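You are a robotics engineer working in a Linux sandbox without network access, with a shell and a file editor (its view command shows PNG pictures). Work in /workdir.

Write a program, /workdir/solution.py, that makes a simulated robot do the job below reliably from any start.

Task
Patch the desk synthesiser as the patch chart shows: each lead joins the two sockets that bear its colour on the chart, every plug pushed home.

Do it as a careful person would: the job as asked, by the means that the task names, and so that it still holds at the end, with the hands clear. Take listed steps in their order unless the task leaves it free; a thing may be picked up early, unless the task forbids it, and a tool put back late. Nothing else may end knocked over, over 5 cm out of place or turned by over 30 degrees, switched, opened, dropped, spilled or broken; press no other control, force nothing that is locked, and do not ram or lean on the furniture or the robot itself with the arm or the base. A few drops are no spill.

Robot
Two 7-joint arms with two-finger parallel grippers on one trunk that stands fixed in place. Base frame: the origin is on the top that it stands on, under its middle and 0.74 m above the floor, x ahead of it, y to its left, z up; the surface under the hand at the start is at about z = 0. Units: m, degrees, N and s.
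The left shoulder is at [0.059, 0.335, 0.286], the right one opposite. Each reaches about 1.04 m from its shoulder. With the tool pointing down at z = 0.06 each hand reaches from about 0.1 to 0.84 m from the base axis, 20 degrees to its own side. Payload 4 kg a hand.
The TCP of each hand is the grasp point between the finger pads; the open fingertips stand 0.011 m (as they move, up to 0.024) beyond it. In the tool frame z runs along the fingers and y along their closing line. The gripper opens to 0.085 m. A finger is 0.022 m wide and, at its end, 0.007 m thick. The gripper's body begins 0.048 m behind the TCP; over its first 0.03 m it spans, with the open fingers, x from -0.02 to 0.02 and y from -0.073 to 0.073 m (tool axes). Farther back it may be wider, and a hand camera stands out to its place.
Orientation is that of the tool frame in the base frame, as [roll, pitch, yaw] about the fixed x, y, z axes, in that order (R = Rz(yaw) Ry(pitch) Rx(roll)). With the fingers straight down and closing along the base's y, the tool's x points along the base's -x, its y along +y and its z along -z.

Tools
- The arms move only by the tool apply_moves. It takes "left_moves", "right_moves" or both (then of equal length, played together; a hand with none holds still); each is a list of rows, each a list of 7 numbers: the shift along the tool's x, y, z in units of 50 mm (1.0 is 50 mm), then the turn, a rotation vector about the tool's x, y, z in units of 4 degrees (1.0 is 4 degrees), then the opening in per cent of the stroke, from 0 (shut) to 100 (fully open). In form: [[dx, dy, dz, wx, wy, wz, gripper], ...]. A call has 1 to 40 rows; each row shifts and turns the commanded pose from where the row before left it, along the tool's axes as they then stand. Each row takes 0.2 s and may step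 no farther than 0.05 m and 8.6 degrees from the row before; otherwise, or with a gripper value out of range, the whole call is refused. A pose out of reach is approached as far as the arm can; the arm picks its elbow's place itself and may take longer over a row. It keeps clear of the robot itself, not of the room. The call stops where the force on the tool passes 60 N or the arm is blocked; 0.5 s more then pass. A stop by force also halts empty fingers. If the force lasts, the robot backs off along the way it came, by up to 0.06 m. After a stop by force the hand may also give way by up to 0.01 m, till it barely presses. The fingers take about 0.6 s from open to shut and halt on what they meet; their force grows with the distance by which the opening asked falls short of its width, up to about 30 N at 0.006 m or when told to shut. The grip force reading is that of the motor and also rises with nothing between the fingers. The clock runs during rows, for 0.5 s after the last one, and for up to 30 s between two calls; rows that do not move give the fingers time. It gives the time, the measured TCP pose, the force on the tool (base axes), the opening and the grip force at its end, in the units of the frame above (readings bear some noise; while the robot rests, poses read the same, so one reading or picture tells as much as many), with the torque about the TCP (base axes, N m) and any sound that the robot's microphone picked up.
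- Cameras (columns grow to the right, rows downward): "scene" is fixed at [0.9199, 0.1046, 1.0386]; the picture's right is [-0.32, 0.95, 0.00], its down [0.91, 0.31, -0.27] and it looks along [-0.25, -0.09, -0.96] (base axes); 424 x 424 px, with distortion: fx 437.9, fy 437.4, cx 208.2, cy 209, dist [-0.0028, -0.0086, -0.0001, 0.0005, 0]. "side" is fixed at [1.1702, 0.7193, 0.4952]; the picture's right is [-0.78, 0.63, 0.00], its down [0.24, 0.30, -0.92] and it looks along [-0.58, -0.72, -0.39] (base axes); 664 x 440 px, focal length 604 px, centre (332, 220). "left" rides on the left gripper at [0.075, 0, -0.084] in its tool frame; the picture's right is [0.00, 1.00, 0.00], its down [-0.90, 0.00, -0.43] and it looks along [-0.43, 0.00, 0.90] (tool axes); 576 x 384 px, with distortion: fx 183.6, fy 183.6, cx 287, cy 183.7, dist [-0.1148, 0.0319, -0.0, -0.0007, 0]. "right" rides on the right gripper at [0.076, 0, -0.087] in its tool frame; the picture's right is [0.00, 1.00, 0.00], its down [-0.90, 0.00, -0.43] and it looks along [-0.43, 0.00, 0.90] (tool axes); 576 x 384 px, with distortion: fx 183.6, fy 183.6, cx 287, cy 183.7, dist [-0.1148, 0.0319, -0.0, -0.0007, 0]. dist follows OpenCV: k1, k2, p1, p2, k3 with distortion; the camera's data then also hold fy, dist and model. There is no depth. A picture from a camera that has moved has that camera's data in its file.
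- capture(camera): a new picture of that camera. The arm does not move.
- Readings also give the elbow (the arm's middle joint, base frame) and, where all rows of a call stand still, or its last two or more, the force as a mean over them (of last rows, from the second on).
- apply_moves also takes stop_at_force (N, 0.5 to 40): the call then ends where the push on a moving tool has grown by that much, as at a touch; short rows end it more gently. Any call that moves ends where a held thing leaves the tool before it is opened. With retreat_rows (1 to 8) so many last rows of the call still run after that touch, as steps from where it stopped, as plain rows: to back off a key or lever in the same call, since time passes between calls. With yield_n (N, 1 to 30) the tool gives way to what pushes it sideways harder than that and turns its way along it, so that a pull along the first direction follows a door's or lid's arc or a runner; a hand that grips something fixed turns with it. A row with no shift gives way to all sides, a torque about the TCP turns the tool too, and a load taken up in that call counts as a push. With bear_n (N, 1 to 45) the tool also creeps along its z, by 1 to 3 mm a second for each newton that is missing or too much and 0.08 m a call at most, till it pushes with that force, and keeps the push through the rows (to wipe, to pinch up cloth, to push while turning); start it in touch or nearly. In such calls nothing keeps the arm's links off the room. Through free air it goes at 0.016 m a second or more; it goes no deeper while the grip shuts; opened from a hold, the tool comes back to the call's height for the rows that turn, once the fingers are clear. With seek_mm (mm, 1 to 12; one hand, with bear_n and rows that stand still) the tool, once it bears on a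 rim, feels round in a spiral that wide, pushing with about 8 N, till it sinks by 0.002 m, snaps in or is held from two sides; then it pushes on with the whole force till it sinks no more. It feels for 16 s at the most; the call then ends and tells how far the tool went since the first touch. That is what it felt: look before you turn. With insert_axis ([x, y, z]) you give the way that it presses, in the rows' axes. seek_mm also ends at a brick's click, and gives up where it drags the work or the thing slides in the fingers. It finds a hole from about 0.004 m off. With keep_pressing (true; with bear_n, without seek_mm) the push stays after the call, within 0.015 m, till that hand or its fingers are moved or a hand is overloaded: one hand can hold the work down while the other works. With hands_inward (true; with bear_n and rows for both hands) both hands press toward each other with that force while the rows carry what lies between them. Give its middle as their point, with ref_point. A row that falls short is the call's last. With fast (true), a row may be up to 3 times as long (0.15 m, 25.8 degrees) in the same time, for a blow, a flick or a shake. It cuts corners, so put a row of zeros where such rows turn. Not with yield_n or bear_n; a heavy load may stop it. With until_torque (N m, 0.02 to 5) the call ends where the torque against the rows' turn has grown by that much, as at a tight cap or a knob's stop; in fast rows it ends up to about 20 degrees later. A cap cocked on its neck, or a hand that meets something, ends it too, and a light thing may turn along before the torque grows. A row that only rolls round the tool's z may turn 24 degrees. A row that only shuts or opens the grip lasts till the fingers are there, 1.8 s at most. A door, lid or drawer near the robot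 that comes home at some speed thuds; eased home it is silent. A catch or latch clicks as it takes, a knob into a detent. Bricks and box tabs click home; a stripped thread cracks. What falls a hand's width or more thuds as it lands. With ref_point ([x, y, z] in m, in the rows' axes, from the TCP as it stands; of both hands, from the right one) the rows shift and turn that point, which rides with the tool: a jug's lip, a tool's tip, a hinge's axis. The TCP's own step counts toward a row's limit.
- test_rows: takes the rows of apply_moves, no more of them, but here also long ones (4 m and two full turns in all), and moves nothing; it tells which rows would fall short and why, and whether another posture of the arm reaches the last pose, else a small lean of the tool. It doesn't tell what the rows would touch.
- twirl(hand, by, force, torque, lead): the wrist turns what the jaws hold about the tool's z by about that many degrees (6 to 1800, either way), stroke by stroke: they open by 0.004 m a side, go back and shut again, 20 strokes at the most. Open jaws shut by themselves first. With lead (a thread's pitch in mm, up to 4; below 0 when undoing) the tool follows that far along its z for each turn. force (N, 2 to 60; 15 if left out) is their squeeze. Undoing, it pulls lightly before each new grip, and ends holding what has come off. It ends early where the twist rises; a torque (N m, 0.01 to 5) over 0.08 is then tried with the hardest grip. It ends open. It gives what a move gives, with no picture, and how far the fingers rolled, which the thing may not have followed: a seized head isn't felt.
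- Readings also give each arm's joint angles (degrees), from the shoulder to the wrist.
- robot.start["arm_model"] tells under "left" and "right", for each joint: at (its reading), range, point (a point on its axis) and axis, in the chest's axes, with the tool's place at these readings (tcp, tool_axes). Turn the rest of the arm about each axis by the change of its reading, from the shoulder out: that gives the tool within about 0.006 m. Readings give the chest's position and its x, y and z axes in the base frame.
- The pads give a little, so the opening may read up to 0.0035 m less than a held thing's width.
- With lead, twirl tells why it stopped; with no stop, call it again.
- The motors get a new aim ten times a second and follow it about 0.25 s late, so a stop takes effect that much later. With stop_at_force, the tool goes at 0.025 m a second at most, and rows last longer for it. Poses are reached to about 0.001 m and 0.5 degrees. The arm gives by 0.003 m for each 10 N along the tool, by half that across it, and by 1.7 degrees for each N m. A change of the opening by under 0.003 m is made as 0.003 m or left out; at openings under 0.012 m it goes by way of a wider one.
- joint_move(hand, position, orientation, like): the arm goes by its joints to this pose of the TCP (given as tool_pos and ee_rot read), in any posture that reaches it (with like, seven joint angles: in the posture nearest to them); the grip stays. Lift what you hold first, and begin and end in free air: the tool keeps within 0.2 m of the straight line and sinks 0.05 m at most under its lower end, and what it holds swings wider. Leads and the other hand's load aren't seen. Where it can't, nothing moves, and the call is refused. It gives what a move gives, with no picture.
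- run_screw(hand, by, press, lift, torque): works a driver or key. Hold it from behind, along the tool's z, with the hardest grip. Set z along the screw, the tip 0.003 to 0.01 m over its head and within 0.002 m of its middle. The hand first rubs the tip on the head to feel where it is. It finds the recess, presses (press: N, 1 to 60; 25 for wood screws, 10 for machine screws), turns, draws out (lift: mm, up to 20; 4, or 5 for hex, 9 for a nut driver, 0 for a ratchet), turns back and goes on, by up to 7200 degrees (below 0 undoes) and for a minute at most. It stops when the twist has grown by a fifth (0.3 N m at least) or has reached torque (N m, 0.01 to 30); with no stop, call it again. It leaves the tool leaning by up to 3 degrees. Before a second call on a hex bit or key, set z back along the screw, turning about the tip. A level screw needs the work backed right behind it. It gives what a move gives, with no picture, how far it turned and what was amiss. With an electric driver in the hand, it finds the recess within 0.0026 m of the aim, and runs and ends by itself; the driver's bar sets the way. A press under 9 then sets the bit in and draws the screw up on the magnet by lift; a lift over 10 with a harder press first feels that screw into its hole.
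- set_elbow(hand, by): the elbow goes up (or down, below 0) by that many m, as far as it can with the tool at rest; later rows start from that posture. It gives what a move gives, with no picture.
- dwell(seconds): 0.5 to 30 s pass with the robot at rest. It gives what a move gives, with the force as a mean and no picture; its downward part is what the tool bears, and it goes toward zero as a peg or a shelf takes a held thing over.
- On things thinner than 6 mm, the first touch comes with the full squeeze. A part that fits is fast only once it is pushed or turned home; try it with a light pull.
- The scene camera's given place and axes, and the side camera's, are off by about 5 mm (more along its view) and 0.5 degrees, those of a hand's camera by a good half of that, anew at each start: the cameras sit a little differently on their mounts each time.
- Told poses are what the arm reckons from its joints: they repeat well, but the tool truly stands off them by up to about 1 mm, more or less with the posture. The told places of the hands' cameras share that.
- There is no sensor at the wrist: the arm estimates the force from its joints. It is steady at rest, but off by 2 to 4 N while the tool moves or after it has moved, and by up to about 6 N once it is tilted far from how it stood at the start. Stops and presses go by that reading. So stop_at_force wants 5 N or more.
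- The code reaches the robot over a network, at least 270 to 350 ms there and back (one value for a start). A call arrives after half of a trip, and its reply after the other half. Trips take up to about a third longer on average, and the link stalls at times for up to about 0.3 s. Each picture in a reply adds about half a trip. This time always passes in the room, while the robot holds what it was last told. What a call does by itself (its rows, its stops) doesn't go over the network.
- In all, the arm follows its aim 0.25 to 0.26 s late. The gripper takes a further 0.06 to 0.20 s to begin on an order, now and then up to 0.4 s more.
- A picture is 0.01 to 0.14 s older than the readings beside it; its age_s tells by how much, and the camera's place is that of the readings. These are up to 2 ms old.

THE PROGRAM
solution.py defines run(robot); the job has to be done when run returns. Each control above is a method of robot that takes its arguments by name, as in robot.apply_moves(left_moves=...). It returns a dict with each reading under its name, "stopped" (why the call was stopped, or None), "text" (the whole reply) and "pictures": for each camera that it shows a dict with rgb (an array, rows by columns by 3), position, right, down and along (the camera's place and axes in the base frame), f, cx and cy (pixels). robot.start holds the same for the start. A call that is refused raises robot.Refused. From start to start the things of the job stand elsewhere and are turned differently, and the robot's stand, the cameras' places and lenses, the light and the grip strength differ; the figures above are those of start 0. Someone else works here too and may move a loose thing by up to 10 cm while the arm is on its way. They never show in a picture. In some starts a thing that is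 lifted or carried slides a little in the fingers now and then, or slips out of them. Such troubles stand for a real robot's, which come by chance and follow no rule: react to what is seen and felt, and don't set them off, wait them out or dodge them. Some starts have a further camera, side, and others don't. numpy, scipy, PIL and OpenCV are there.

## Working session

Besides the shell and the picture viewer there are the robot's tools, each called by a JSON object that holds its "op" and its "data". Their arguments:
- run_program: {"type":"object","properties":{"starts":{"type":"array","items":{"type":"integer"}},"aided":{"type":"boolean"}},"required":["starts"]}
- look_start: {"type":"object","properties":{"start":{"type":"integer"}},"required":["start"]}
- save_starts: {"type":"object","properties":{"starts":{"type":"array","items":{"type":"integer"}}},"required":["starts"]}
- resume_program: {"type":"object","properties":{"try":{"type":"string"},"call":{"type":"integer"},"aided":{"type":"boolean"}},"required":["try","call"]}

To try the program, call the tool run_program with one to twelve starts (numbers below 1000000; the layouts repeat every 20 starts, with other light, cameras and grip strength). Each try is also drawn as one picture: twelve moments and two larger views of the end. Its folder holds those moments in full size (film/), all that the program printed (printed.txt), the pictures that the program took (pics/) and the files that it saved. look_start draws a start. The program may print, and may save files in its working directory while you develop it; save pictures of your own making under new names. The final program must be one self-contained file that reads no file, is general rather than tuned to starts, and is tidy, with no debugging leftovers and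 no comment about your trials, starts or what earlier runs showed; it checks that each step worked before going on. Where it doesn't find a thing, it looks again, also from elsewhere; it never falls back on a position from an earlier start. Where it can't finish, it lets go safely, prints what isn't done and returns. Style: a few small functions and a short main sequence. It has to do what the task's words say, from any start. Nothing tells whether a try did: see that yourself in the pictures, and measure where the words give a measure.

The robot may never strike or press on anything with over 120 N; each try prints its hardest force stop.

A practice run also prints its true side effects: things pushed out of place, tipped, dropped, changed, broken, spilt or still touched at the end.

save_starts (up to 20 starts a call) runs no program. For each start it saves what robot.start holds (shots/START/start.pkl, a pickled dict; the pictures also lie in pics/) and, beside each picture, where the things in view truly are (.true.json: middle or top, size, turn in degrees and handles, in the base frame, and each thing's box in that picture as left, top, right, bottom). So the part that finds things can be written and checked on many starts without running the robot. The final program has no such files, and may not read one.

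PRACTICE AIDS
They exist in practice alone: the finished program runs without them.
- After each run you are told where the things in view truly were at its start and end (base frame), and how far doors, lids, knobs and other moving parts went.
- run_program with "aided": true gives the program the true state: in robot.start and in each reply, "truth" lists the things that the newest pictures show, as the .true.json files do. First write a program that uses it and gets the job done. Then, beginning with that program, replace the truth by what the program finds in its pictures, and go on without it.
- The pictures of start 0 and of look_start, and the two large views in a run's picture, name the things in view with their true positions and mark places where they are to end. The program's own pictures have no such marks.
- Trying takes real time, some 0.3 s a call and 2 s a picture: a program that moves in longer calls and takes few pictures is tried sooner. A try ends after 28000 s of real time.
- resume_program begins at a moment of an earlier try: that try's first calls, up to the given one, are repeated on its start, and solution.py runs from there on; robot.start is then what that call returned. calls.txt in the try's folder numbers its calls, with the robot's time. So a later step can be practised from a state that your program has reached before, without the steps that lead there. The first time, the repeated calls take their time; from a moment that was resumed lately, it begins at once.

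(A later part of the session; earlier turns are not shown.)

```bash
cd /workdir && wc -l src/*.py && cat src/a_head.py src/e_rig.py src/f_desk.py
```

```text
  130 src/a_head.py
   82 src/b_survey.py
   67 src/c_sockets.py
  141 src/d_plugs.py
  261 src/e_rig.py
  271 src/f_desk.py
  143 src/g_pick.py
  194 src/h_hand.py
  228 src/i_insert.py
  153 src/j_job.py
 1670 total
"""Patch the desk synthesiser as its patch chart shows.

Each lead is lifted by one plug so that the other dangles. The hands take the
dangling plugs in turn, tip down, and then push them home one after the other.
Lengths are in metres. A plug's pose is (centre, unit vector toward its tip).
"""
import contextlib
import copy
import itertools

import cv2
import numpy as np
from scipy.ndimage import gaussian_filter, maximum_filter
from scipy.optimize import least_squares, minimize
from scipy.spatial.distance import cdist
from scipy.spatial.transform import Rotation

UP = np.array([0.0, 0.0, 1.0])
SIDE = {"left": 1, "right": -1}
OTHER = {"left": "right", "right": "left"}
HUES = {"red": 0, "orange": 25, "yellow": 49, "green": 129, "blue": 222, "purple": 275}

# The synthesiser's own frame: x toward its front, origin under the middle socket.
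PANEL, NUT = 0.052, 0.0025
PLACES = [(row, column) for row in range(3) for column in range(5)]
SOCKETS = np.array([[0.041 * (r - 1), 0.0546 * (c - 2), PANEL] for r, c in PLACES])
KNOBS = np.array([[-0.078, 0.0546 * (c - 2), PANEL + 0.008] for c in range(5)])
CHART_SLANT = np.radians(60)


class Trouble(Exception):
    """A step did not work out."""


class Shortfall(Trouble):
    """A hand did not get where it was sent."""


# ---------------------------------------------------------------- geometry

def unit(v):
    return np.asarray(v, float) / np.linalg.norm(v)


def turn(rotation_vector):
    return Rotation.from_rotvec(rotation_vector).as_matrix()


def heading(angle):
    return np.array([np.cos(angle), np.sin(angle), 0.0])


def frame(z, x):
    """Axes, as columns, with z as given and x as near to the given one as can be."""
    z = unit(z)
    x = unit(x - z * np.dot(x, z))
    return np.stack([x, np.cross(z, x), z], axis=1)


def to_base(stand, points):
    """From the frame of a thing that stands at (x, y, z, yaw) to the base frame."""
    return np.asarray(points) @ turn(UP * stand[3]).T + stand[:3]


def from_base(stand, points):
    return (np.asarray(points) - stand[:3]) @ turn(UP * stand[3])


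def lattice(xs, ys, zs):
    return np.stack(np.meshgrid(xs, ys, zs, indexing="ij"), axis=-1).reshape(-1, 3)


# ---------------------------------------------------------------- pictures

class View:
    """A white-balanced picture with the place and lens of its camera."""

    def __init__(self, camera, picture):
        self.camera = camera
        self.place = np.array(picture["position"], float)
        self.axes = frame(picture["along"], np.array(picture["right"], float))
        self.focal = np.array([picture["f"], picture.get("fy") or picture["f"]])
        self.centre = np.array([picture["cx"], picture["cy"]])
        self.dist = np.zeros(5) if picture.get("dist") is None else picture["dist"]
        rgb = picture["rgb"].astype(np.float32)
        top, low = rgb.max(axis=2), rgb.min(axis=2)
        pale = (top - low < 0.3 * top) & (top < 250)
        white = np.median(rgb[pale & (low >= np.percentile(low[pale], 60))], axis=0)
        self.rgb = rgb / white
        self.grey = self.rgb.min(axis=2)

    def shifted(self, error):
        """The same picture from a camera shifted and turned along its own axes."""
        view = copy.copy(self)
        view.place = self.place + self.axes @ error[:3]
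        view.axes = self.axes @ turn(error[3:6])
        return view

    def within(self, stand):
        """The same picture with its camera's place given in the frame of a thing."""
        view = copy.copy(self)
        view.place, view.axes = from_base(stand, self.place), turn(-UP * stand[3]) @ self.axes
        return view

    def project(self, points):
        local = (points - self.place) @ self.axes
        depth = np.maximum(local[..., 2], 1e-3)
        x, y = local[..., 0] / depth, local[..., 1] / depth
        k1, k2, p1, p2, k3 = self.dist
        r2 = np.minimum(x * x + y * y, 5.0)
        gain = 1 + r2 * (k1 + r2 * (k2 + r2 * k3))
        bent = np.stack([x * gain + 2 * p1 * x * y + p2 * (r2 + 2 * x * x),
                         y * gain + 2 * p2 * x * y + p1 * (r2 + 2 * y * y)], axis=-1)
        return np.where((r2 < 5.0)[..., None], bent * self.focal + self.centre, -1e3)

    def sample(self, image, points, outside=np.nan):
        """The image's values where these points are seen."""
        pixels = self.project(points).astype(np.float32).reshape(-1, 2)
        count = len(pixels)
        pixels = np.resize(pixels, (count // 512 + 1, 512, 2))
        values = cv2.remap(image, pixels, None, cv2.INTER_LINEAR, borderValue=(outside,) * 4)
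        return values.reshape(-1, *image.shape[2:])[:count].reshape(points.shape[:-1] + image.shape[2:])


def hue_gap(rgb, colour):
    """Degrees of hue between each pixel and a lead's colour."""
    hue = cv2.cvtColor(rgb, cv2.COLOR_RGB2HSV)[..., 0]
    return np.abs((hue - HUES[colour] + 180) % 360 - 180)


# ---------------------------------------------------------------- arms

# The elbows are kept swung outward from their highest place, away from each other and from the joints' ends.
SWIVEL, USUAL_JOINTS = np.radians(50), [-62, 39, -78, 78, 38, 92, 83]
WRIST, FOREARM, UPPER_ARM, STRETCH = 0.31, 0.314, 0.421, 0.7


def leaning(azimuth, lean):
    """Tool axes with the camera toward the azimuth and the wrist leaning that way by lean."""
    return frame(-np.cos(lean) * UP - np.sin(lean) * heading(azimuth), heading(azimuth))


def backward(hand, swing):
    """The azimuth back toward the robot, swung by so many degrees to the hand's own side."""
    return np.pi - SIDE[hand] * np.radians(swing)


def drawn_back(pose, way):
    return pose[0] - way * pose[1][:, 2], pose[1]


def close_to(pose, other, reach):
    """Whether two poses lie within reach of each other and are turned nearly alike."""
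    return np.linalg.norm(pose[0] - other[0]) < reach and np.allclose(pose[1], other[1], atol=4 * reach)


def tilt_and_roll(hand, axes):
    """Tool axes as a tilt from straight down and the camera's azimuth, counted the way the wrist can turn."""
    tilt = Rotation.align_vectors([axes[:, 2]], [-UP])[0].as_rotvec()
    x, y, _ = axes[:, 0] @ turn(tilt)
    return np.r_[tilt, SIDE[hand] * ((SIDE[hand] * np.arctan2(y, x) - 1.4) % (2 * np.pi) + 1.4)]


def between(hand, start, goal, parts):
    """Poses at these parts of the way from one pose to another."""
    first, last = tilt_and_roll(hand, start[1]), tilt_and_roll(hand, goal[1])
    angles = first + np.outer(parts, last - first)
    return [(start[0] + part * (goal[0] - start[0]), turn(angle[:3]) @ leaning(angle[3], 0))
            for part, angle in zip(parts, angles)]


def hand_balls(half_gap):
    """The hand's outline as balls (x, y, z, radius) in the tool frame."""
    pair = [(x, half_gap + 0.004, z, 0.005) for x in (-0.006, 0.006) for z in (0.019, 0.006)]
    pair += [(0, half_gap + 0.009, -0.012, 0.012), (0, half_gap / 2 + 0.028, -0.036, 0.018),
             (0, 0.048, -0.062, 0.021), (0.055, 0.028, -0.157, 0.022)]
    middle = [(0.078, 0, -0.09, 0.025), (0.045, 0, -0.115, 0.025), (-0.04, 0, -0.09, 0.028)]
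    middle += [(0, 0, z, 0.045) for z in np.arange(-0.095, -0.33, -0.04)]
    return np.array(pair + [(x, -y, z, r) for x, y, z, r in pair] + middle)


def elbow_axes(hand, shoulder, pose):
    """Axes of the circle on which the elbow can swing: upward, outward and from the shoulder to the wrist."""
    top, _, line = frame(drawn_back(pose, WRIST)[0] - shoulder, UP).T
    return top, SIDE[hand] * np.cross(top, line), line


def within_stretch(shoulder, pose):
    """The pose with the wrist leaning toward the shoulder by as little as keeps the arm bent."""
    position, axes = pose
    pivot = unit(np.cross(shoulder - position, axes[:, 2]))
    for angle in np.arange(0, 0.6, 0.03):
        pose = position, turn(angle * pivot) @ axes
        if np.linalg.norm(drawn_back(pose, WRIST)[0] - shoulder) < STRETCH:
            break
    return pose


def arm_strain(hand, shoulder, pose):
    """How awkward a pose is for the arm (0 is easy, over 1 is not to be tried), and its links as balls."""
    wrist = drawn_back(pose, WRIST)[0]
    span = np.linalg.norm(wrist - shoulder)
    top, outward, line = elbow_axes(hand, shoulder, pose)
    along = np.clip((UPPER_ARM ** 2 - FOREARM ** 2 + span ** 2) / (2 * span), -UPPER_ARM, UPPER_ARM)
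    out = np.cos(SWIVEL) * top + np.sin(SWIVEL) * outward
    elbow = shoulder + along * line + np.sqrt(UPPER_ARM ** 2 - along ** 2) * out
    forearm = frame(wrist - elbow, -out)
    ahead, back = pose[1][:, 2] @ forearm, -forearm[:, 2] @ pose[1]
    twist, bend = np.degrees([np.arctan2(SIDE[hand] * ahead[1], ahead[0]), np.arccos(ahead[2])])
    wound = 350 - np.degrees(SIDE[hand] * tilt_and_roll(hand, pose[1])[3]) - twist
    roll = wound + 180 - (np.degrees(np.arctan2(SIDE[hand] * back[1], back[0])) + wound) % 360
    excess = np.array([(abs(twist) - 125) / 45, (roll - 135) / 35, (-roll - 20) / 60, (bend - 97) / 18,
                       (20 - bend) / 15, (span - 0.66) / 0.055, (0.36 - span) / 0.08,
                       (0.18 - np.hypot(*wrist[:2])) / 0.09])
    links = np.vstack([np.linspace(shoulder, elbow, 8), np.linspace(elbow, wrist, 7)])
    return np.sum(np.maximum(excess, 0) ** 2), np.c_[links, np.full(len(links), 0.05)]


class Rig:
    """The robot's hands and cameras, moved by poses (position, axes) in the base frame."""

    def __init__(self, robot):
        self.robot, self.last = robot, robot.start
        self.cameras = [name for name in ("scene", "side") if name in robot.start["pictures"]]
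        self.opening = {hand: 100 for hand in SIDE}
        self.held = {hand: None for hand in SIDE}
        self.slipped, self.snapped = set(), False
        self.bent = {hand: np.zeros(3) for hand in SIDE}  # how far each hand is held back from its aim
        self.goals, self.unlucky = {}, []  # the last goal of each hand, and those that led to trouble
        self.first = {hand: (View(hand, robot.start["pictures"][hand]), self.pose(hand)) for hand in SIDE}
        self.mount = {hand: np.zeros(6) for hand in SIDE}
        self.model, self.chest = robot.start["arm_model"], np.array(robot.start["chest position"])
        self.shoulder = {hand: self.model[hand]["point"][1] + self.chest for hand in SIDE}

    def pose(self, hand):
        return (np.array(self.last[hand + "_tool_pos"]),
                Rotation.from_euler("xyz", self.last[hand + "_ee_rot"], degrees=True).as_matrix())

    def width(self, hand):
        return self.last[hand + "_gripper_width"]

    def force(self, hand):
        return np.array(self.last[hand + "_contact_force"])

    def look(self, camera):
        view = View(camera, self.robot.capture(camera=camera)["pictures"][camera])
        return view.shifted(self.mount[camera]) if camera in SIDE else view

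    def tool_in(self, view):
        """The pose of the tool that carries a view's camera, in the frame of that view."""
        first, (position, axes) = self.first[view.camera]
        first = first.shifted(self.mount[view.camera])
        change = view.axes @ first.axes.T
        return view.place + change @ (position - first.place), change @ axes

    def take_in(self, reply):
        """Keep a reply's readings, and notice fingers that have closed on the cable or on nothing."""
        self.last = reply
        self.snapped |= "snap" in reply["text"]
        lost = [hand for hand in SIDE
                if self.held[hand] and self.width(hand) < (0.001 if hand in self.slipped else 0.0075)]
        for hand in lost:
            self.slipped.add(hand)
            if self.width(hand) < 0.001:
                self.held[hand] = None
        if lost:
            raise Trouble(f"the plug slipped in the {' and '.join(lost)} hand")
        if reply["stopped"]:
            self.bent = {hand: np.zeros(3) for hand in SIDE}
            raise Trouble(f"a move was stopped: {reply['stopped']}")

    def play(self, rows):
        self.take_in(self.robot.apply_moves(**{hand + "_moves": rows[hand] for hand in rows}))

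    def wait(self, seconds):
        self.take_in(self.robot.dwell(seconds=seconds))

    def grip(self, hand, opening):
        self.opening[hand], self.held[hand] = opening, None
        self.slipped.discard(hand)
        self.play({hand: [[0, 0, 0, 0, 0, 0, opening]]})

    def nudge(self, hand, shifts):
        """Shift the commanded position row by row, whatever the hand bears on."""
        position, axes = self.pose(hand)
        self.play({hand: [[*step, 0, 0, 0, self.opening[hand]] for step in (np.array(shifts) @ axes / 0.05).tolist()]})
        self.bent[hand] += position + np.sum(shifts, axis=0) - self.pose(hand)[0]

    def relax(self, hand):
        self.nudge(hand, [-self.bent[hand] / 2] * 2)

    def swivel(self, hand, pose=None, elbow=None):
        """The elbow's swivel, and by how much the elbow has to rise to have the usual one."""
        if pose is None:
            pose, elbow = self.pose(hand), self.last[hand + "_elbow"]
        top, outward, _ = elbow_axes(hand, self.shoulder[hand], pose)
        high, wide = (elbow - self.shoulder[hand]) @ np.transpose([top, outward])
        return np.arctan2(wide, high), top[2] * (np.hypot(wide, high) * np.cos(SWIVEL) - high)

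    def trim(self, hand):
        swivel, rise = self.swivel(hand)
        if swivel > 0.15 and abs(swivel - SWIVEL) > 0.17:
            self.take_in(self.robot.set_elbow(hand=hand, by=float(rise)))

    def at_ease(self, hand):
        """Whether the shoulder, the elbow and the wrist all bend the usual way."""
        joints = self.last[hand + "_joint angles"]
        return min(joints[1], joints[5], self.swivel(hand)[0] - 0.15) > 0

    def steady_for(self, hand, path):
        """The index up to which the tool can follow a path before the elbow has swung far."""
        points, axes = self.model[hand]["point"] + self.chest, np.array(self.model[hand]["axis"])
        turns = np.radians(np.subtract(self.last[hand + "_joint angles"], self.model[hand]["at"]))
        for index, (here, there) in enumerate(zip(path, path[1:] + path[-1:])):
            for k, angle in enumerate(turns):
                rotation = turn(angle * axes[k]).T
                points[k:], axes[k:] = points[k] + (points[k:] - points[k]) @ rotation, axes[k:] @ rotation
            if index > 1 and abs(self.swivel(hand, here, points[3])[0] - self.swivel(hand)[0]) > 0.3:
                return index - 1
            step = np.r_[there[0] - here[0], Rotation.from_matrix(there[1] @ here[1].T).as_rotvec()]
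            turns = np.linalg.pinv(np.c_[np.cross(axes, here[0] - points), axes].T, 0.005) @ step
        return len(path) - 1

    def unwind(self, hand, pose):
        """Go to a pose in free air by the joints, into the arm's usual posture."""
< truncated lines 338-363 >
...a[1].T @ b[1]).as_rotvec(degrees=True) / 4).tolist(),
                 self.opening[hand]] for a, b in zip(poses, poses[1:])]

    def reaches(self, route):
        """Whether the arms can go, from the posture that they have, through these goals one after the other."""
        paths = {hand: [self.pose(hand)] for hand in route[0]}
        for goals, hand in itertools.product(route, paths):
            paths[hand] += between(hand, paths[hand][-1], goals[hand], np.arange(1, 11) / 10)
        reply = self.robot.test_rows(**{hand + "_moves": self.rows(hand, paths[hand]) for hand in paths})
        return "fall short" not in reply["text"]

    def glide(self, goals, speed):
        """Take hands straight to their goals, starting and ending gently."""
        count, starts = 2, {hand: self.sent_to(hand) for hand in goals}
        for hand, (position, axes) in goals.items():
            change = tilt_and_roll(hand, axes) - tilt_and_roll(hand, starts[hand][1])
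            angle = np.degrees(np.linalg.norm(change[:3]) + abs(change[3]))
            count = max(count, np.linalg.norm(position - starts[hand][0]) / min(speed, 0.245) / 0.2, angle / 8.4)
        parts = (1 - np.cos(np.linspace(0, np.pi, int(np.ceil(count * np.pi / 2)) + 1))) / 2
        rows = {hand: self.rows(hand, between(hand, starts[hand], goals[hand], parts)) for hand in goals}
        for first in range(0, len(parts) - 1, 40):
            self.play({hand: rows[hand][first:first + 40] for hand in rows})
        for hand in goals:
            if not close_to(starts[hand], goals[hand], 0.04):
                self.trim(hand)
        if any(np.linalg.norm(self.pose(hand)[0] - goals[hand][0]) > 0.012 for hand in goals):
            raise Shortfall("a hand did not get where it was sent")

    def move(self, goals, speed=0.2):
        """Take hands to their goals, halting on the way where an elbow has to be put back."""
        self.goals.update(goals)
        for _ in range(5):
            paths = {hand: between(hand, self.pose(hand), goals[hand], np.linspace(0, 1, 25)) for hand in goals}
            halt = min(self.steady_for(hand, paths[hand]) for hand in goals)
            if halt == 24:
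                break
            note("halt", halt)  # DEV
            self.glide({hand: paths[hand][halt] for hand in goals}, speed)
        self.glide(goals, speed)


# ---------------------------------------------------------------- keeping clear

# The leads that are in stand as arches; a hand at this height passes over them.
OVER_ARCHES = 0.27


def box_gap(points, low, high):
    return np.linalg.norm(np.maximum(np.maximum(low - points, points - high), 0), axis=-1)


def crowding(gaps, radii):
    """A penalty that passes 1 where balls come within a few millimetres of something."""
    return np.sum(2 * np.maximum(1 - (gaps - radii) / np.minimum(0.7 * radii, 0.02), 0) ** 2)


class Desk:
    """What is known of the job: where the synthesiser and the chart stand, and what is plugged in."""

    def __init__(self, synth, chart):
        self.synth, self.chart = synth, chart
        self.stands = {}  # the synthesiser's stand as each arm reckons it
        self.patches, self.seated, self.doubtful = {}, set(), set()

    def colour_in(self, index):
        """The colour of the plug that is seated in a socket, or None."""
        return next((colour for colour, pair in self.patches.items() if index in self.seated & set(pair)), None)

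    def gaps(self, points):
        """Distance from each point to the table, the synthesiser, the plugs in it and the chart."""
        local, board = from_base(self.synth, points), from_base(self.chart, points)
        gaps = [points[:, 2] + 0.006, box_gap(local, [-0.12, -0.15, 0], [0.075, 0.15, PANEL])]
        gaps += [box_gap(local, knob - 0.008, knob + 0.008) for knob in KNOBS]
        gaps += [box_gap(local, SOCKETS[k] - 0.005, SOCKETS[k] + [0.005, 0.005, 0.05]) for k in self.seated]
        face = board @ [np.sin(CHART_SLANT), 0, np.cos(CHART_SLANT)]
        gaps += [box_gap(np.c_[board, face], [-0.18, -0.215, 0, -1], [0.005, 0.215, 0.265, 0.003])]
        return np.min(gaps, axis=0)

    def under(self, points):
        """The height of the table or the panel at these places."""
        return PANEL * (box_gap(from_base(self.synth, points)[..., :2], [-0.12, -0.15], [0.075, 0.15]) == 0)

    def hides(self, view, point):
        """Whether the chart or the synthesiser stands between the camera and the point."""
        return (self.gaps(np.linspace(point + 0.01 * UP, view.place, 200)) == 0).sum() > 1


def azimuth(desk, hand, swing):
    """The way a hand leans over the panel: toward its back, and by swing to the hand's own side."""
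    return desk.synth[3] + backward(hand, swing)


def facing(rig, hand):
    """The azimuth toward which a hand leans now."""
    x, y, _ = rig.pose(hand)[1][:, 0]
    return np.arctan2(y, x)


def body(rig, hand, pose, opening=None):
    """Strain and balls of a hand and its arm at a pose."""
    strain, links = arm_strain(hand, rig.shoulder[hand], pose)
    balls = hand_balls(max(0.005, 0.000425 * (rig.opening[hand] if opening is None else opening)))
    return strain, np.vstack([np.c_[balls[:, :3] @ pose[1].T + pose[0], balls[:, 3]], links])


def cost(rig, desk, goals, opening=None):
    """Strain, crowding and past trouble with these hands at their goals and any other where it is."""
    poses = {hand: goals.get(hand) or rig.pose(hand) for hand in SIDE}
    bodies = {hand: body(rig, hand, poses[hand], opening if hand in goals else None) for hand in SIDE}
    left, right = (position - np.outer(np.linspace(0, 0.3, 16), axes[:, 2]) for position, axes in poses.values())
    total = (max(0.11 - cdist(left, right).min(), 0) / 0.015) ** 2
    for hand in goals:
        (strain, balls), others = bodies[hand], bodies[OTHER[hand]][1]
        gaps = (cdist(balls[:, :3], others[:, :3]) - others[:, 3]).min(axis=1) - 0.015
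        total += strain + crowding(np.minimum(gaps, desk.gaps(balls[:, :3])), balls[:, 3])
    return total + 0.6 * sum(hand in goals and close_to(goals[hand], pose, 0.04) for hand, pose in rig.unlucky)


def easiest(rig, desk, routes, dislikes=0):
    """The index of the best route that is clear and in reach, earlier ones being preferred.

    A route is a list of goals, each a dict of poses by hand.
    """
    costs = np.add(dislikes, [max([0.2] + [cost(rig, desk, goals) for goals in route]) + 0.4 * k / len(routes)
                              for k, route in enumerate(routes)])
    for k in np.argsort(costs)[:25]:
        note("formation", round(costs[k], 2), int(k), len(routes))  # DEV
        if costs[k] < 4 and rig.reaches(routes[k]):
            return k
    raise Shortfall("no way for the hands is clear")


def take_up(rig, desk, routes, speed=0.2, dislikes=0):
    """Go to the first goals of the easiest route."""
    rig.move(routes[easiest(rig, desk, routes, dislikes)][0], speed)


def visit(rig, desk, hand, poses, floor=0.0):
    """Go to the easiest of these poses."""
    travel(rig, desk, hand, poses[easiest(rig, desk, [[{hand: pose}] for pose in poses])], floor)


def raised(rig, hand, pose, height):
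    """A pose lifted to at least this height, and leaning if the arm needs that to get there."""
    return within_stretch(rig.shoulder[hand], (np.maximum(pose[0], [-np.inf, -np.inf, height]), pose[1]))


def lift_clear(rig, hand, height):
    """Lift a hand out of the cables.

    If one hangs on a finger, the hand stands upright and steps aside, each time another way, to shed it.
    If the arm can't go straight up, the hand shifts toward where the arm has more room.
    """
    for attempt, swing in enumerate(np.radians([0, 0, 0, 90, -110, -110, 180, 130])):
        low = rig.pose(hand)[0][2] < height - 0.015
        caught = low and rig.feel_to(hand, raised(rig, hand, rig.pose(hand), height))
        (position, axes), toward = rig.pose(hand), facing(rig, hand)
        if position[2] > height - 0.015:
            return
        note("snag", hand, caught, rig.force(hand), position)  # DEV
        if attempt and caught:
            rig.feel_to(hand, (position + 0.04 * heading(toward + swing) - 0.01 * UP, leaning(toward, 0)))
        elif attempt:
            room = unit([0.55 - position[0], 0.1 * SIDE[hand] - position[1], 0])
            rig.feel_to(hand, (position + 0.025 * attempt * room + 0.01 * UP, axes))
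    raise Trouble("something holds the hand back")


def travel(rig, desk, hand, goal, floor=0.0, speed=0.25):
    """Go to a pose straight, or by way of the lowest level above floor that is clear."""
    if desk.seated:
        floor = max(floor, OVER_ARCHES)
        lift_clear(rig, hand, OVER_ARCHES)
    start, routes = rig.pose(hand), []
    for level in [floor] + [z for z in (0.16, 0.24, 0.34) if z > floor]:
        stops = [raised(rig, hand, pose, level) for pose in (start, goal)]
        worst = max(cost(rig, desk, {hand: pose}) for pose in between(hand, *stops, np.linspace(0.1, 0.9, 9)))
        routes.append((max(worst, 0.8) + level, stops))
    for stop in min(routes, key=lambda route: route[0])[1] + [goal]:
        if not close_to(stop, rig.pose(hand), 0.007):
            rig.move({hand: stop}, speed)


def rest_pose(hand):
    return np.array([0.48, 0.5 * SIDE[hand], 0.34]), leaning(np.pi + 1.5 * SIDE[hand], 0)


def settle_arm(rig, hand):
    """Bring an arm whose hand is high in free air to rest in its usual posture."""
    try:
        rig.unwind(hand, rest_pose(hand))
    except rig.robot.Refused:
        wrist_straight = rest_pose(hand)[0], leaning(np.pi, 0.8)
        with contextlib.suppress(Shortfall):
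            rig.move({hand: wrist_straight})
        rig.unwind(hand, wrist_straight)
        rig.move({hand: rest_pose(hand)})


def park(rig, desk, hand):
    if not close_to(rig.pose(hand), rest_pose(hand), 0.01):
        with contextlib.suppress(Shortfall):
            travel(rig, desk, hand, rest_pose(hand), floor=OVER_ARCHES)
    if not (rig.at_ease(hand) and close_to(rig.pose(hand), rest_pose(hand), 0.02)):
        note("settle", hand, rig.last[hand + "_joint angles"])  # DEV
        lift_clear(rig, hand, OVER_ARCHES + 0.05)
        settle_arm(rig, hand)


# ---------------------------------------------------------------- survey

def vantage_views(rig):
    """Pictures of the whole desk: from the fixed cameras, then from each hand held high."""
    for camera in rig.cameras:
        yield rig.look(camera)
    for x, hand in itertools.product((0.5, 0.58), SIDE):
        rig.move({hand: (np.array([x, 0.1 * SIDE[hand], 0.34]), leaning(np.pi + 1.3 * SIDE[hand], -0.15))})
        view = rig.look(hand)
        rig.move({hand: rest_pose(hand)})
        yield view


def find_desk(rig):
    """Find the synthesiser and the chart, and read the chart."""
    synth = chart = patches = None
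    for view in vantage_views(rig):
        if synth is None:
            likeness, stand = find_thing(view, SYNTH_PATTERN)
            synth = stand if likeness > 0.75 else None
        if patches is None:
            likeness, chart = find_thing(view, CHART_PATTERN)
            patches = read_chart(view, chart) if likeness > 0.75 else None
        if synth is not None and patches:
            desk = Desk(synth, chart)
            desk.patches = patches
            return desk
    raise Trouble("the synthesiser or its chart can't be made out")


def calibrate(rig, desk, hand):
    """Look at the sockets from several sides to learn how the hand's camera sits."""
    side, views = SIDE[hand], []
    for x, y, z, swing, lean in ((0.0, 0.11, 0.17, -75, -10), (0.0, 0.06, 0.15, -45, 5), (0.04, 0.07, 0.15, -10, 5),
                                 (0.02, 0.05, 0.16, 10, 25), (0.02, -0.02, 0.13, 25, 35)):
        visit(rig, desk, hand, [(to_base(desk.synth, [x, side * y, z]),
                                 leaning(azimuth(desk, hand, swing + extra), np.radians(lean)))
                                for extra in (0, -15, 15, -30, 30)])
        rig.wait(0.5)
        views.append(rig.look(hand))
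    rig.mount[hand], desk.stands[hand] = fit_mount(views, desk.synth)
    desk.synth = np.mean(list(desk.stands.values()), axis=0)
    note("mount", hand, rig.mount[hand], desk.stands[hand])  # DEV
    park(rig, desk, hand)


def search_synth(desk, views):
    """The shift and turn of the synthesiser that best explain the bare sockets and seated plugs in these views."""
    step, spare, half = 0.002, 50, 120
    span = np.arange(-half, half + 1) * step
    maps = {colour: 0 for colour in map(desk.colour_in, range(len(SOCKETS)))}
    for view, colour in itertools.product(views, maps):
        if colour:
            barrel = view.sample(tint(view, colour), lattice(span, span, PANEL + np.array([0.008, 0.016, 0.024])), 0)
            maps[colour] += barrel.reshape(len(span), len(span), -1).min(axis=2)
        else:
            likeness = maximum_filter(match_nut(view, PANEL * UP, half * step, step / 4), 7)[::4, ::4]
            maps[colour] += np.clip(4 * (likeness - 0.5), 0, 1)
    found = []
    for yaw in np.radians(np.arange(-36, 36.5, 1)):
        corners = np.rint(SOCKETS @ turn(UP * yaw).T / step).astype(int) + half - spare
        score = sum(maps[desk.colour_in(k)][i:i + 2 * spare + 1, j:j + 2 * spare + 1]
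                    for k, (i, j, _) in enumerate(corners))
        i, j = np.unravel_index(score.argmax(), score.shape)
        found.append((score[i, j], (i - spare) * step, (j - spare) * step, yaw))
    _, x, y, yaw = max(found)
    note("search", max(found))  # DEV
    return np.r_[turn(UP * desk.synth[3]) @ [x, y, 0], yaw]


def follow_synth(desk, views):
    """Check that the sockets are where they were, and find them anew if the synthesiser has been moved."""
    def placed(change):
        return [view.within(desk.stands[view.camera] + change) for view in views]

    def count(change):
        return sum(len(spot_sockets(view, 0.002)[0]) for view in placed(change))
    in_place = count(0)
    if in_place < 3 * len(views):
        change = search_synth(desk, placed(0))
        for reach in (0.006, 0.002):
            spotted = [spot_sockets(view, reach) for view in placed(change)]
            change += solve(lambda x: np.concatenate(list(map(socket_misfit, placed(change + x), spotted))),
                            [0.003, 0.003, 1e-5, 0.02])
        note("follow", in_place, count(change), change)  # DEV
        if count(change) >= max(in_place + 2, 3):
            desk.synth = desk.synth + change
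            desk.stands = {hand: stand + change for hand, stand in desk.stands.items()}


def survey(rig):
    rig.move({hand: (rig.pose(hand)[0] * [1, 1, 0] + 0.35 * UP, rig.pose(hand)[1]) for hand in SIDE})
    for hand in SIDE:
        rig.trim(hand)
        if not rig.at_ease(hand):
            settle_arm(rig, hand)
    rig.move({hand: rest_pose(hand) for hand in SIDE})
    desk = find_desk(rig)
    for hand in SIDE:
        calibrate(rig, desk, hand)
    return desk
```

```bash
cd /workdir && cat src/h_hand.py
```

```text
# ---------------------------------------------------------------- taking the plugs tip down

# A plug goes in with the hand leaning, so that its cable passes clear of the hand.
TAKING_HOLD = hold_for(44, 0.008, -0.008)
PUSHING_HOLD = hold_for(40, 0.012, -0.011)
HANGING_DIRECTIONS = np.array([np.sin(tilt) * heading(angle) - np.cos(tilt) * UP for tilt in np.arange(0, 1.3, 0.18)
                               for angle in np.linspace(0, 2 * np.pi, 1 + int(28 * np.sin(tilt)), endpoint=False)])


def tool_for(plug, toward, hold):
    """The tool pose, leaning toward an azimuth, at which a plug held like this has the given pose."""
    axes = frame(plug[1], heading(toward)) @ frame(hold[1], np.array([1.0, 0, 0])).T
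    return plug[0] - axes @ hold[0], axes


def well_held(rig, hand):
    """Whether the pin can be set into a socket without the fingers or the camera meeting the panel."""
    if not rig.held[hand] or hand in rig.slipped:
        return False
    centre, axis = rig.held[hand]
    lowest = (np.array([0.011, 0, 0.024]) - centre) @ axis
    return 28 < np.degrees(np.arctan2(axis[0], axis[2])) < 52 and -0.002 < lowest < 0.014


def held_backward(rig, hand):
    """Whether the hand's plug points away from its camera, and the cable leaves toward that."""
    return bool(rig.held[hand]) and rig.held[hand][1][0] < 0


def offering(rig, hand, swing, lean):
    """Leaning tool axes with which the held plug's cable leaves upward, and so isn't kinked."""
    if held_backward(rig, hand):
        return leaning(backward(hand, swing - 120), -lean)
    return leaning(backward(hand, swing), lean)


def dangle(rig, holder, spot, axes):
    """The holder's pose, with these axes, from which the free plug hangs at a spot."""
    centre, way = (axes @ part for part in rig.held[holder])
    return spot + 0.07 * unit(way * [1, 1, 0]) + (0.252 + 0.058 * way[2]) * UP - centre, axes


def viewing_poses(taker, spot):
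    """Poses from which a hand sees a dangling plug from different sides."""
    toward = backward(taker, 50)
    aside = heading(toward - SIDE[taker] * np.pi / 2)
    return [(spot + back * heading(toward) + shift * aside + rise * UP, leaning(toward, 0.6))
            for back, shift, rise in ((0.04, 0.11, 0.09), (0.07, 0, 0.08), (0.1, 0.07, 0.04))]


def abreast(rig, place):
    """Goals for the two hands, level with each other, high on either side of a place."""
    return [{hand: (place * [1, 1, 0] + [forward, 0.065 * SIDE[hand], OVER_ARCHES],
                    offering(rig, hand, 30 - SIDE[hand] * skew, lean)) for hand in SIDE}
            for forward, lean, skew in itertools.product((0, 0.05), (0.65, 0.45), (0, 20, -20, 40, -40))]


def side_by_side(rig, desk, place):
    take_up(rig, desk, [[goals] for goals in abreast(rig, place)], 0.15)


def plan_hand_over(rig, desk, holder):
    """Where the free plug is to hang, over the bare table if both arms reach it there, and the holder's pose."""
    taker, options = OTHER[holder], []
    places = ((0.26, 0.16, 0), (0.22, 0.16, 0.2), (-0.24, 0.16, 0.6), (0, 0.24, 0.8))
    for x, (y, z, dislike) in itertools.product((-0.04, 0, -0.08), places):
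        spot = to_base(desk.synth, [x, SIDE[holder] * y, z])
        dislike += 10 * max(0.42 - np.hypot(*spot[:2]), 0)
        poses = viewing_poses(taker, spot)[:2] + [tool_for((spot, -UP), backward(taker, 50), TAKING_HOLD)]
        least = max(0.4, min(cost(rig, desk, goals, 0) for goals in abreast(rig, spot)))
        for swing, lean in itertools.product((18, 0, -15), (0.3, 0.1)):
            above = dangle(rig, holder, spot, offering(rig, holder, swing, lean))
            effort = max(cost(rig, desk, {holder: above, taker: pose}, 50) for pose in poses)
            options.append((max(effort, least) + dislike, spot, above))
    note("spot", holder, min(o[0] for o in options), divmod(int(np.argmin([o[0] for o in options])), 6))  # DEV
    return min(options, key=lambda option: option[0])[1:]


def drop_plug(rig, desk, taker, spot, above):
    """Bring the taker's plug under the holder, with some slack left in the cable, and let go of it."""
    axes = offering(rig, taker, 50, 0.7)
    away = unit(axes[:, 2] * [-1, -1, 0])
    rise = 0.035 + 0.045 * (1 + (axes @ rig.held[taker][1])[2]) + 0.02 * len(rig.slipped)
    place = spot + 0.04 * held_backward(rig, taker) * away
    take_up(rig, desk, [[{OTHER[taker]: above, taker: (place + [aside, SIDE[taker] * aside, rise], axes)}]
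                        for aside in (0, 0.015, 0.03, 0.045)], 0.15)
    rig.grip(taker, 50)
    rig.move({taker: (rig.pose(taker)[0] + 0.06 * away + max(0.07 - rise, 0) * UP, axes)})
    rig.wait(3)


def let_dangle(rig, desk, holder):
    """Let the other plug hang free from the holder. Gives the spot where it hangs."""
    taker, (spot, above) = OTHER[holder], plan_hand_over(rig, desk, holder)
    if rig.held[taker]:
        side_by_side(rig, desk, np.mean([rig.pose(hand)[0] for hand in SIDE], axis=0))
        side_by_side(rig, desk, spot)
        drop_plug(rig, desk, taker, spot, above)
    else:
        park(rig, desk, taker)
        carry(rig, desk, holder, above)
        travel(rig, desk, taker, viewing_poses(taker, spot)[0], floor=OVER_ARCHES)
    return spot


def fit_dangling(hand, colour, plug, views):
    plug = fit_plug(views, colour, plug, heading(backward(hand, 50)), [0.003, 0.003, 0.003, 0.15, 0.15])[0]
    note("take", hand, plug[0], plug[1])  # DEV
    return plug


def find_dangling(rig, hand, colour, spot):
    """Look at the dangling plug from two sides. Gives its pose and the views."""
    views, span = [], np.arange(-0.09, 0.09, 0.003)
    centres = spot + lattice(span, span, span[10:])
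    for pose in viewing_poses(hand, spot):
        rig.move({hand: pose})
        views.append(rig.look(hand))
        for other in views[-2::-1]:
            pair = [other, views[-1]]
            found = search_plugs(pair[::-1], colour, centres, HANGING_DIRECTIONS)
            if found: note("dangling", found[0][0], found[0][1][0] - spot, found[0][1][1])  # DEV
            if found and found[0][0] > 0.5:
                return fit_dangling(hand, colour, found[0][1], pair), pair
    raise Trouble("the dangling plug can't be seen")


def taking_sides(hand):
    return [backward(hand, swing) for swing in (50, 35, 65, 20, 80, 0, 100, -20)]


def pushing(plug, toward):
    """A penalty for taking a plug whose tip points at the hand: the hand would push its cable away."""
    return (max(plug[1] @ heading(toward) - 0.15, 0) / 0.12) ** 2


def taking_poses(plug, toward):
    """The poses, leaning toward an azimuth, just short of a dangling plug and with the fingers round it."""
    axis = unit(plug[1] + np.clip(-plug[1] @ heading(toward) / 2, 0, 0.07) * heading(toward))
    position, axes = tool_for((plug[0], axis), toward, TAKING_HOLD)
    return [(position + back * frame(axis, heading(toward))[:, 0], axes) for back in (0.03, 0)]


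def turn_kink(rig, desk, holder, plug):
    """Turn the holder about a plug that hangs askew, till that points a way in which it can be taken."""
    taker, (position, axes), routes, dislikes = OTHER[holder], rig.pose(holder), [], []
    for angle, toward in itertools.product(sorted(range(-175, 176, 25), key=abs), taking_sides(taker)):
        spin = turn(np.radians(angle) * UP)
        turned, above = (plug[0], spin @ plug[1]), (plug[0] + spin @ (position - plug[0]), spin @ axes)
        poses = viewing_poses(taker, plug[0])[:2] + taking_poses(turned, toward)
        routes.append([{holder: above, taker: pose} for pose in poses])
        dislikes.append(pushing(turned, toward))
    take_up(rig, desk, routes, 0.1, dislikes)
    rig.wait(2)


def take_dangling(rig, desk, hand, colour, plug, views):
    """Close in on a dangling plug from the side that suits the arm, look once more and grip it."""
    sides = taking_sides(hand)
    toward = sides[easiest(rig, desk, [[{hand: pose} for pose in taking_poses(plug, side)] for side in sides],
                           [pushing(plug, side) for side in sides])]
    rig.move({hand: taking_poses(plug, toward)[0]}, 0.14)
    plug = fit_dangling(hand, colour, plug, views + [rig.look(hand)])
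    take_up(rig, desk, [[{hand: taking_poses(plug, toward)[1]}]], 0.05)
    if not close_on_plug(rig, hand, TAKING_HOLD):
        rig.move({hand: drawn_back(rig.pose(hand), 0.06)})
        raise Trouble("the dangling plug was missed")


def hand_over(rig, desk, holder, colour):
    """Let the other plug dangle from the holder and take it, anew if need be, with the other hand."""
    taker = OTHER[holder]
    if not rig.held[taker]:
        rig.opening[taker] = 50
    spot = let_dangle(rig, desk, holder)
    plug, views = find_dangling(rig, taker, colour, spot)
    if all(cost(rig, desk, {taker: taking_poses(plug, side)[1]}) + pushing(plug, side) > 1.2
           for side in taking_sides(taker)):
        note("turn kink")  # DEV
        turn_kink(rig, desk, holder, plug)
        plug, views = find_dangling(rig, taker, colour, plug[0])
    take_dangling(rig, desk, taker, colour, plug, views)
    side_by_side(rig, desk, spot)


def take_both(rig, desk, colour):
    """Go on until each hand holds one of the lead's plugs well."""
    if not any(rig.held.values()):
        pick_up(rig, desk, colour)
    while not all(well_held(rig, hand) for hand in SIDE):
        holder = max(SIDE, key=lambda hand: (well_held(rig, hand), bool(rig.held[hand]), hand not in rig.slipped))
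        hand_over(rig, desk, holder, colour)
```

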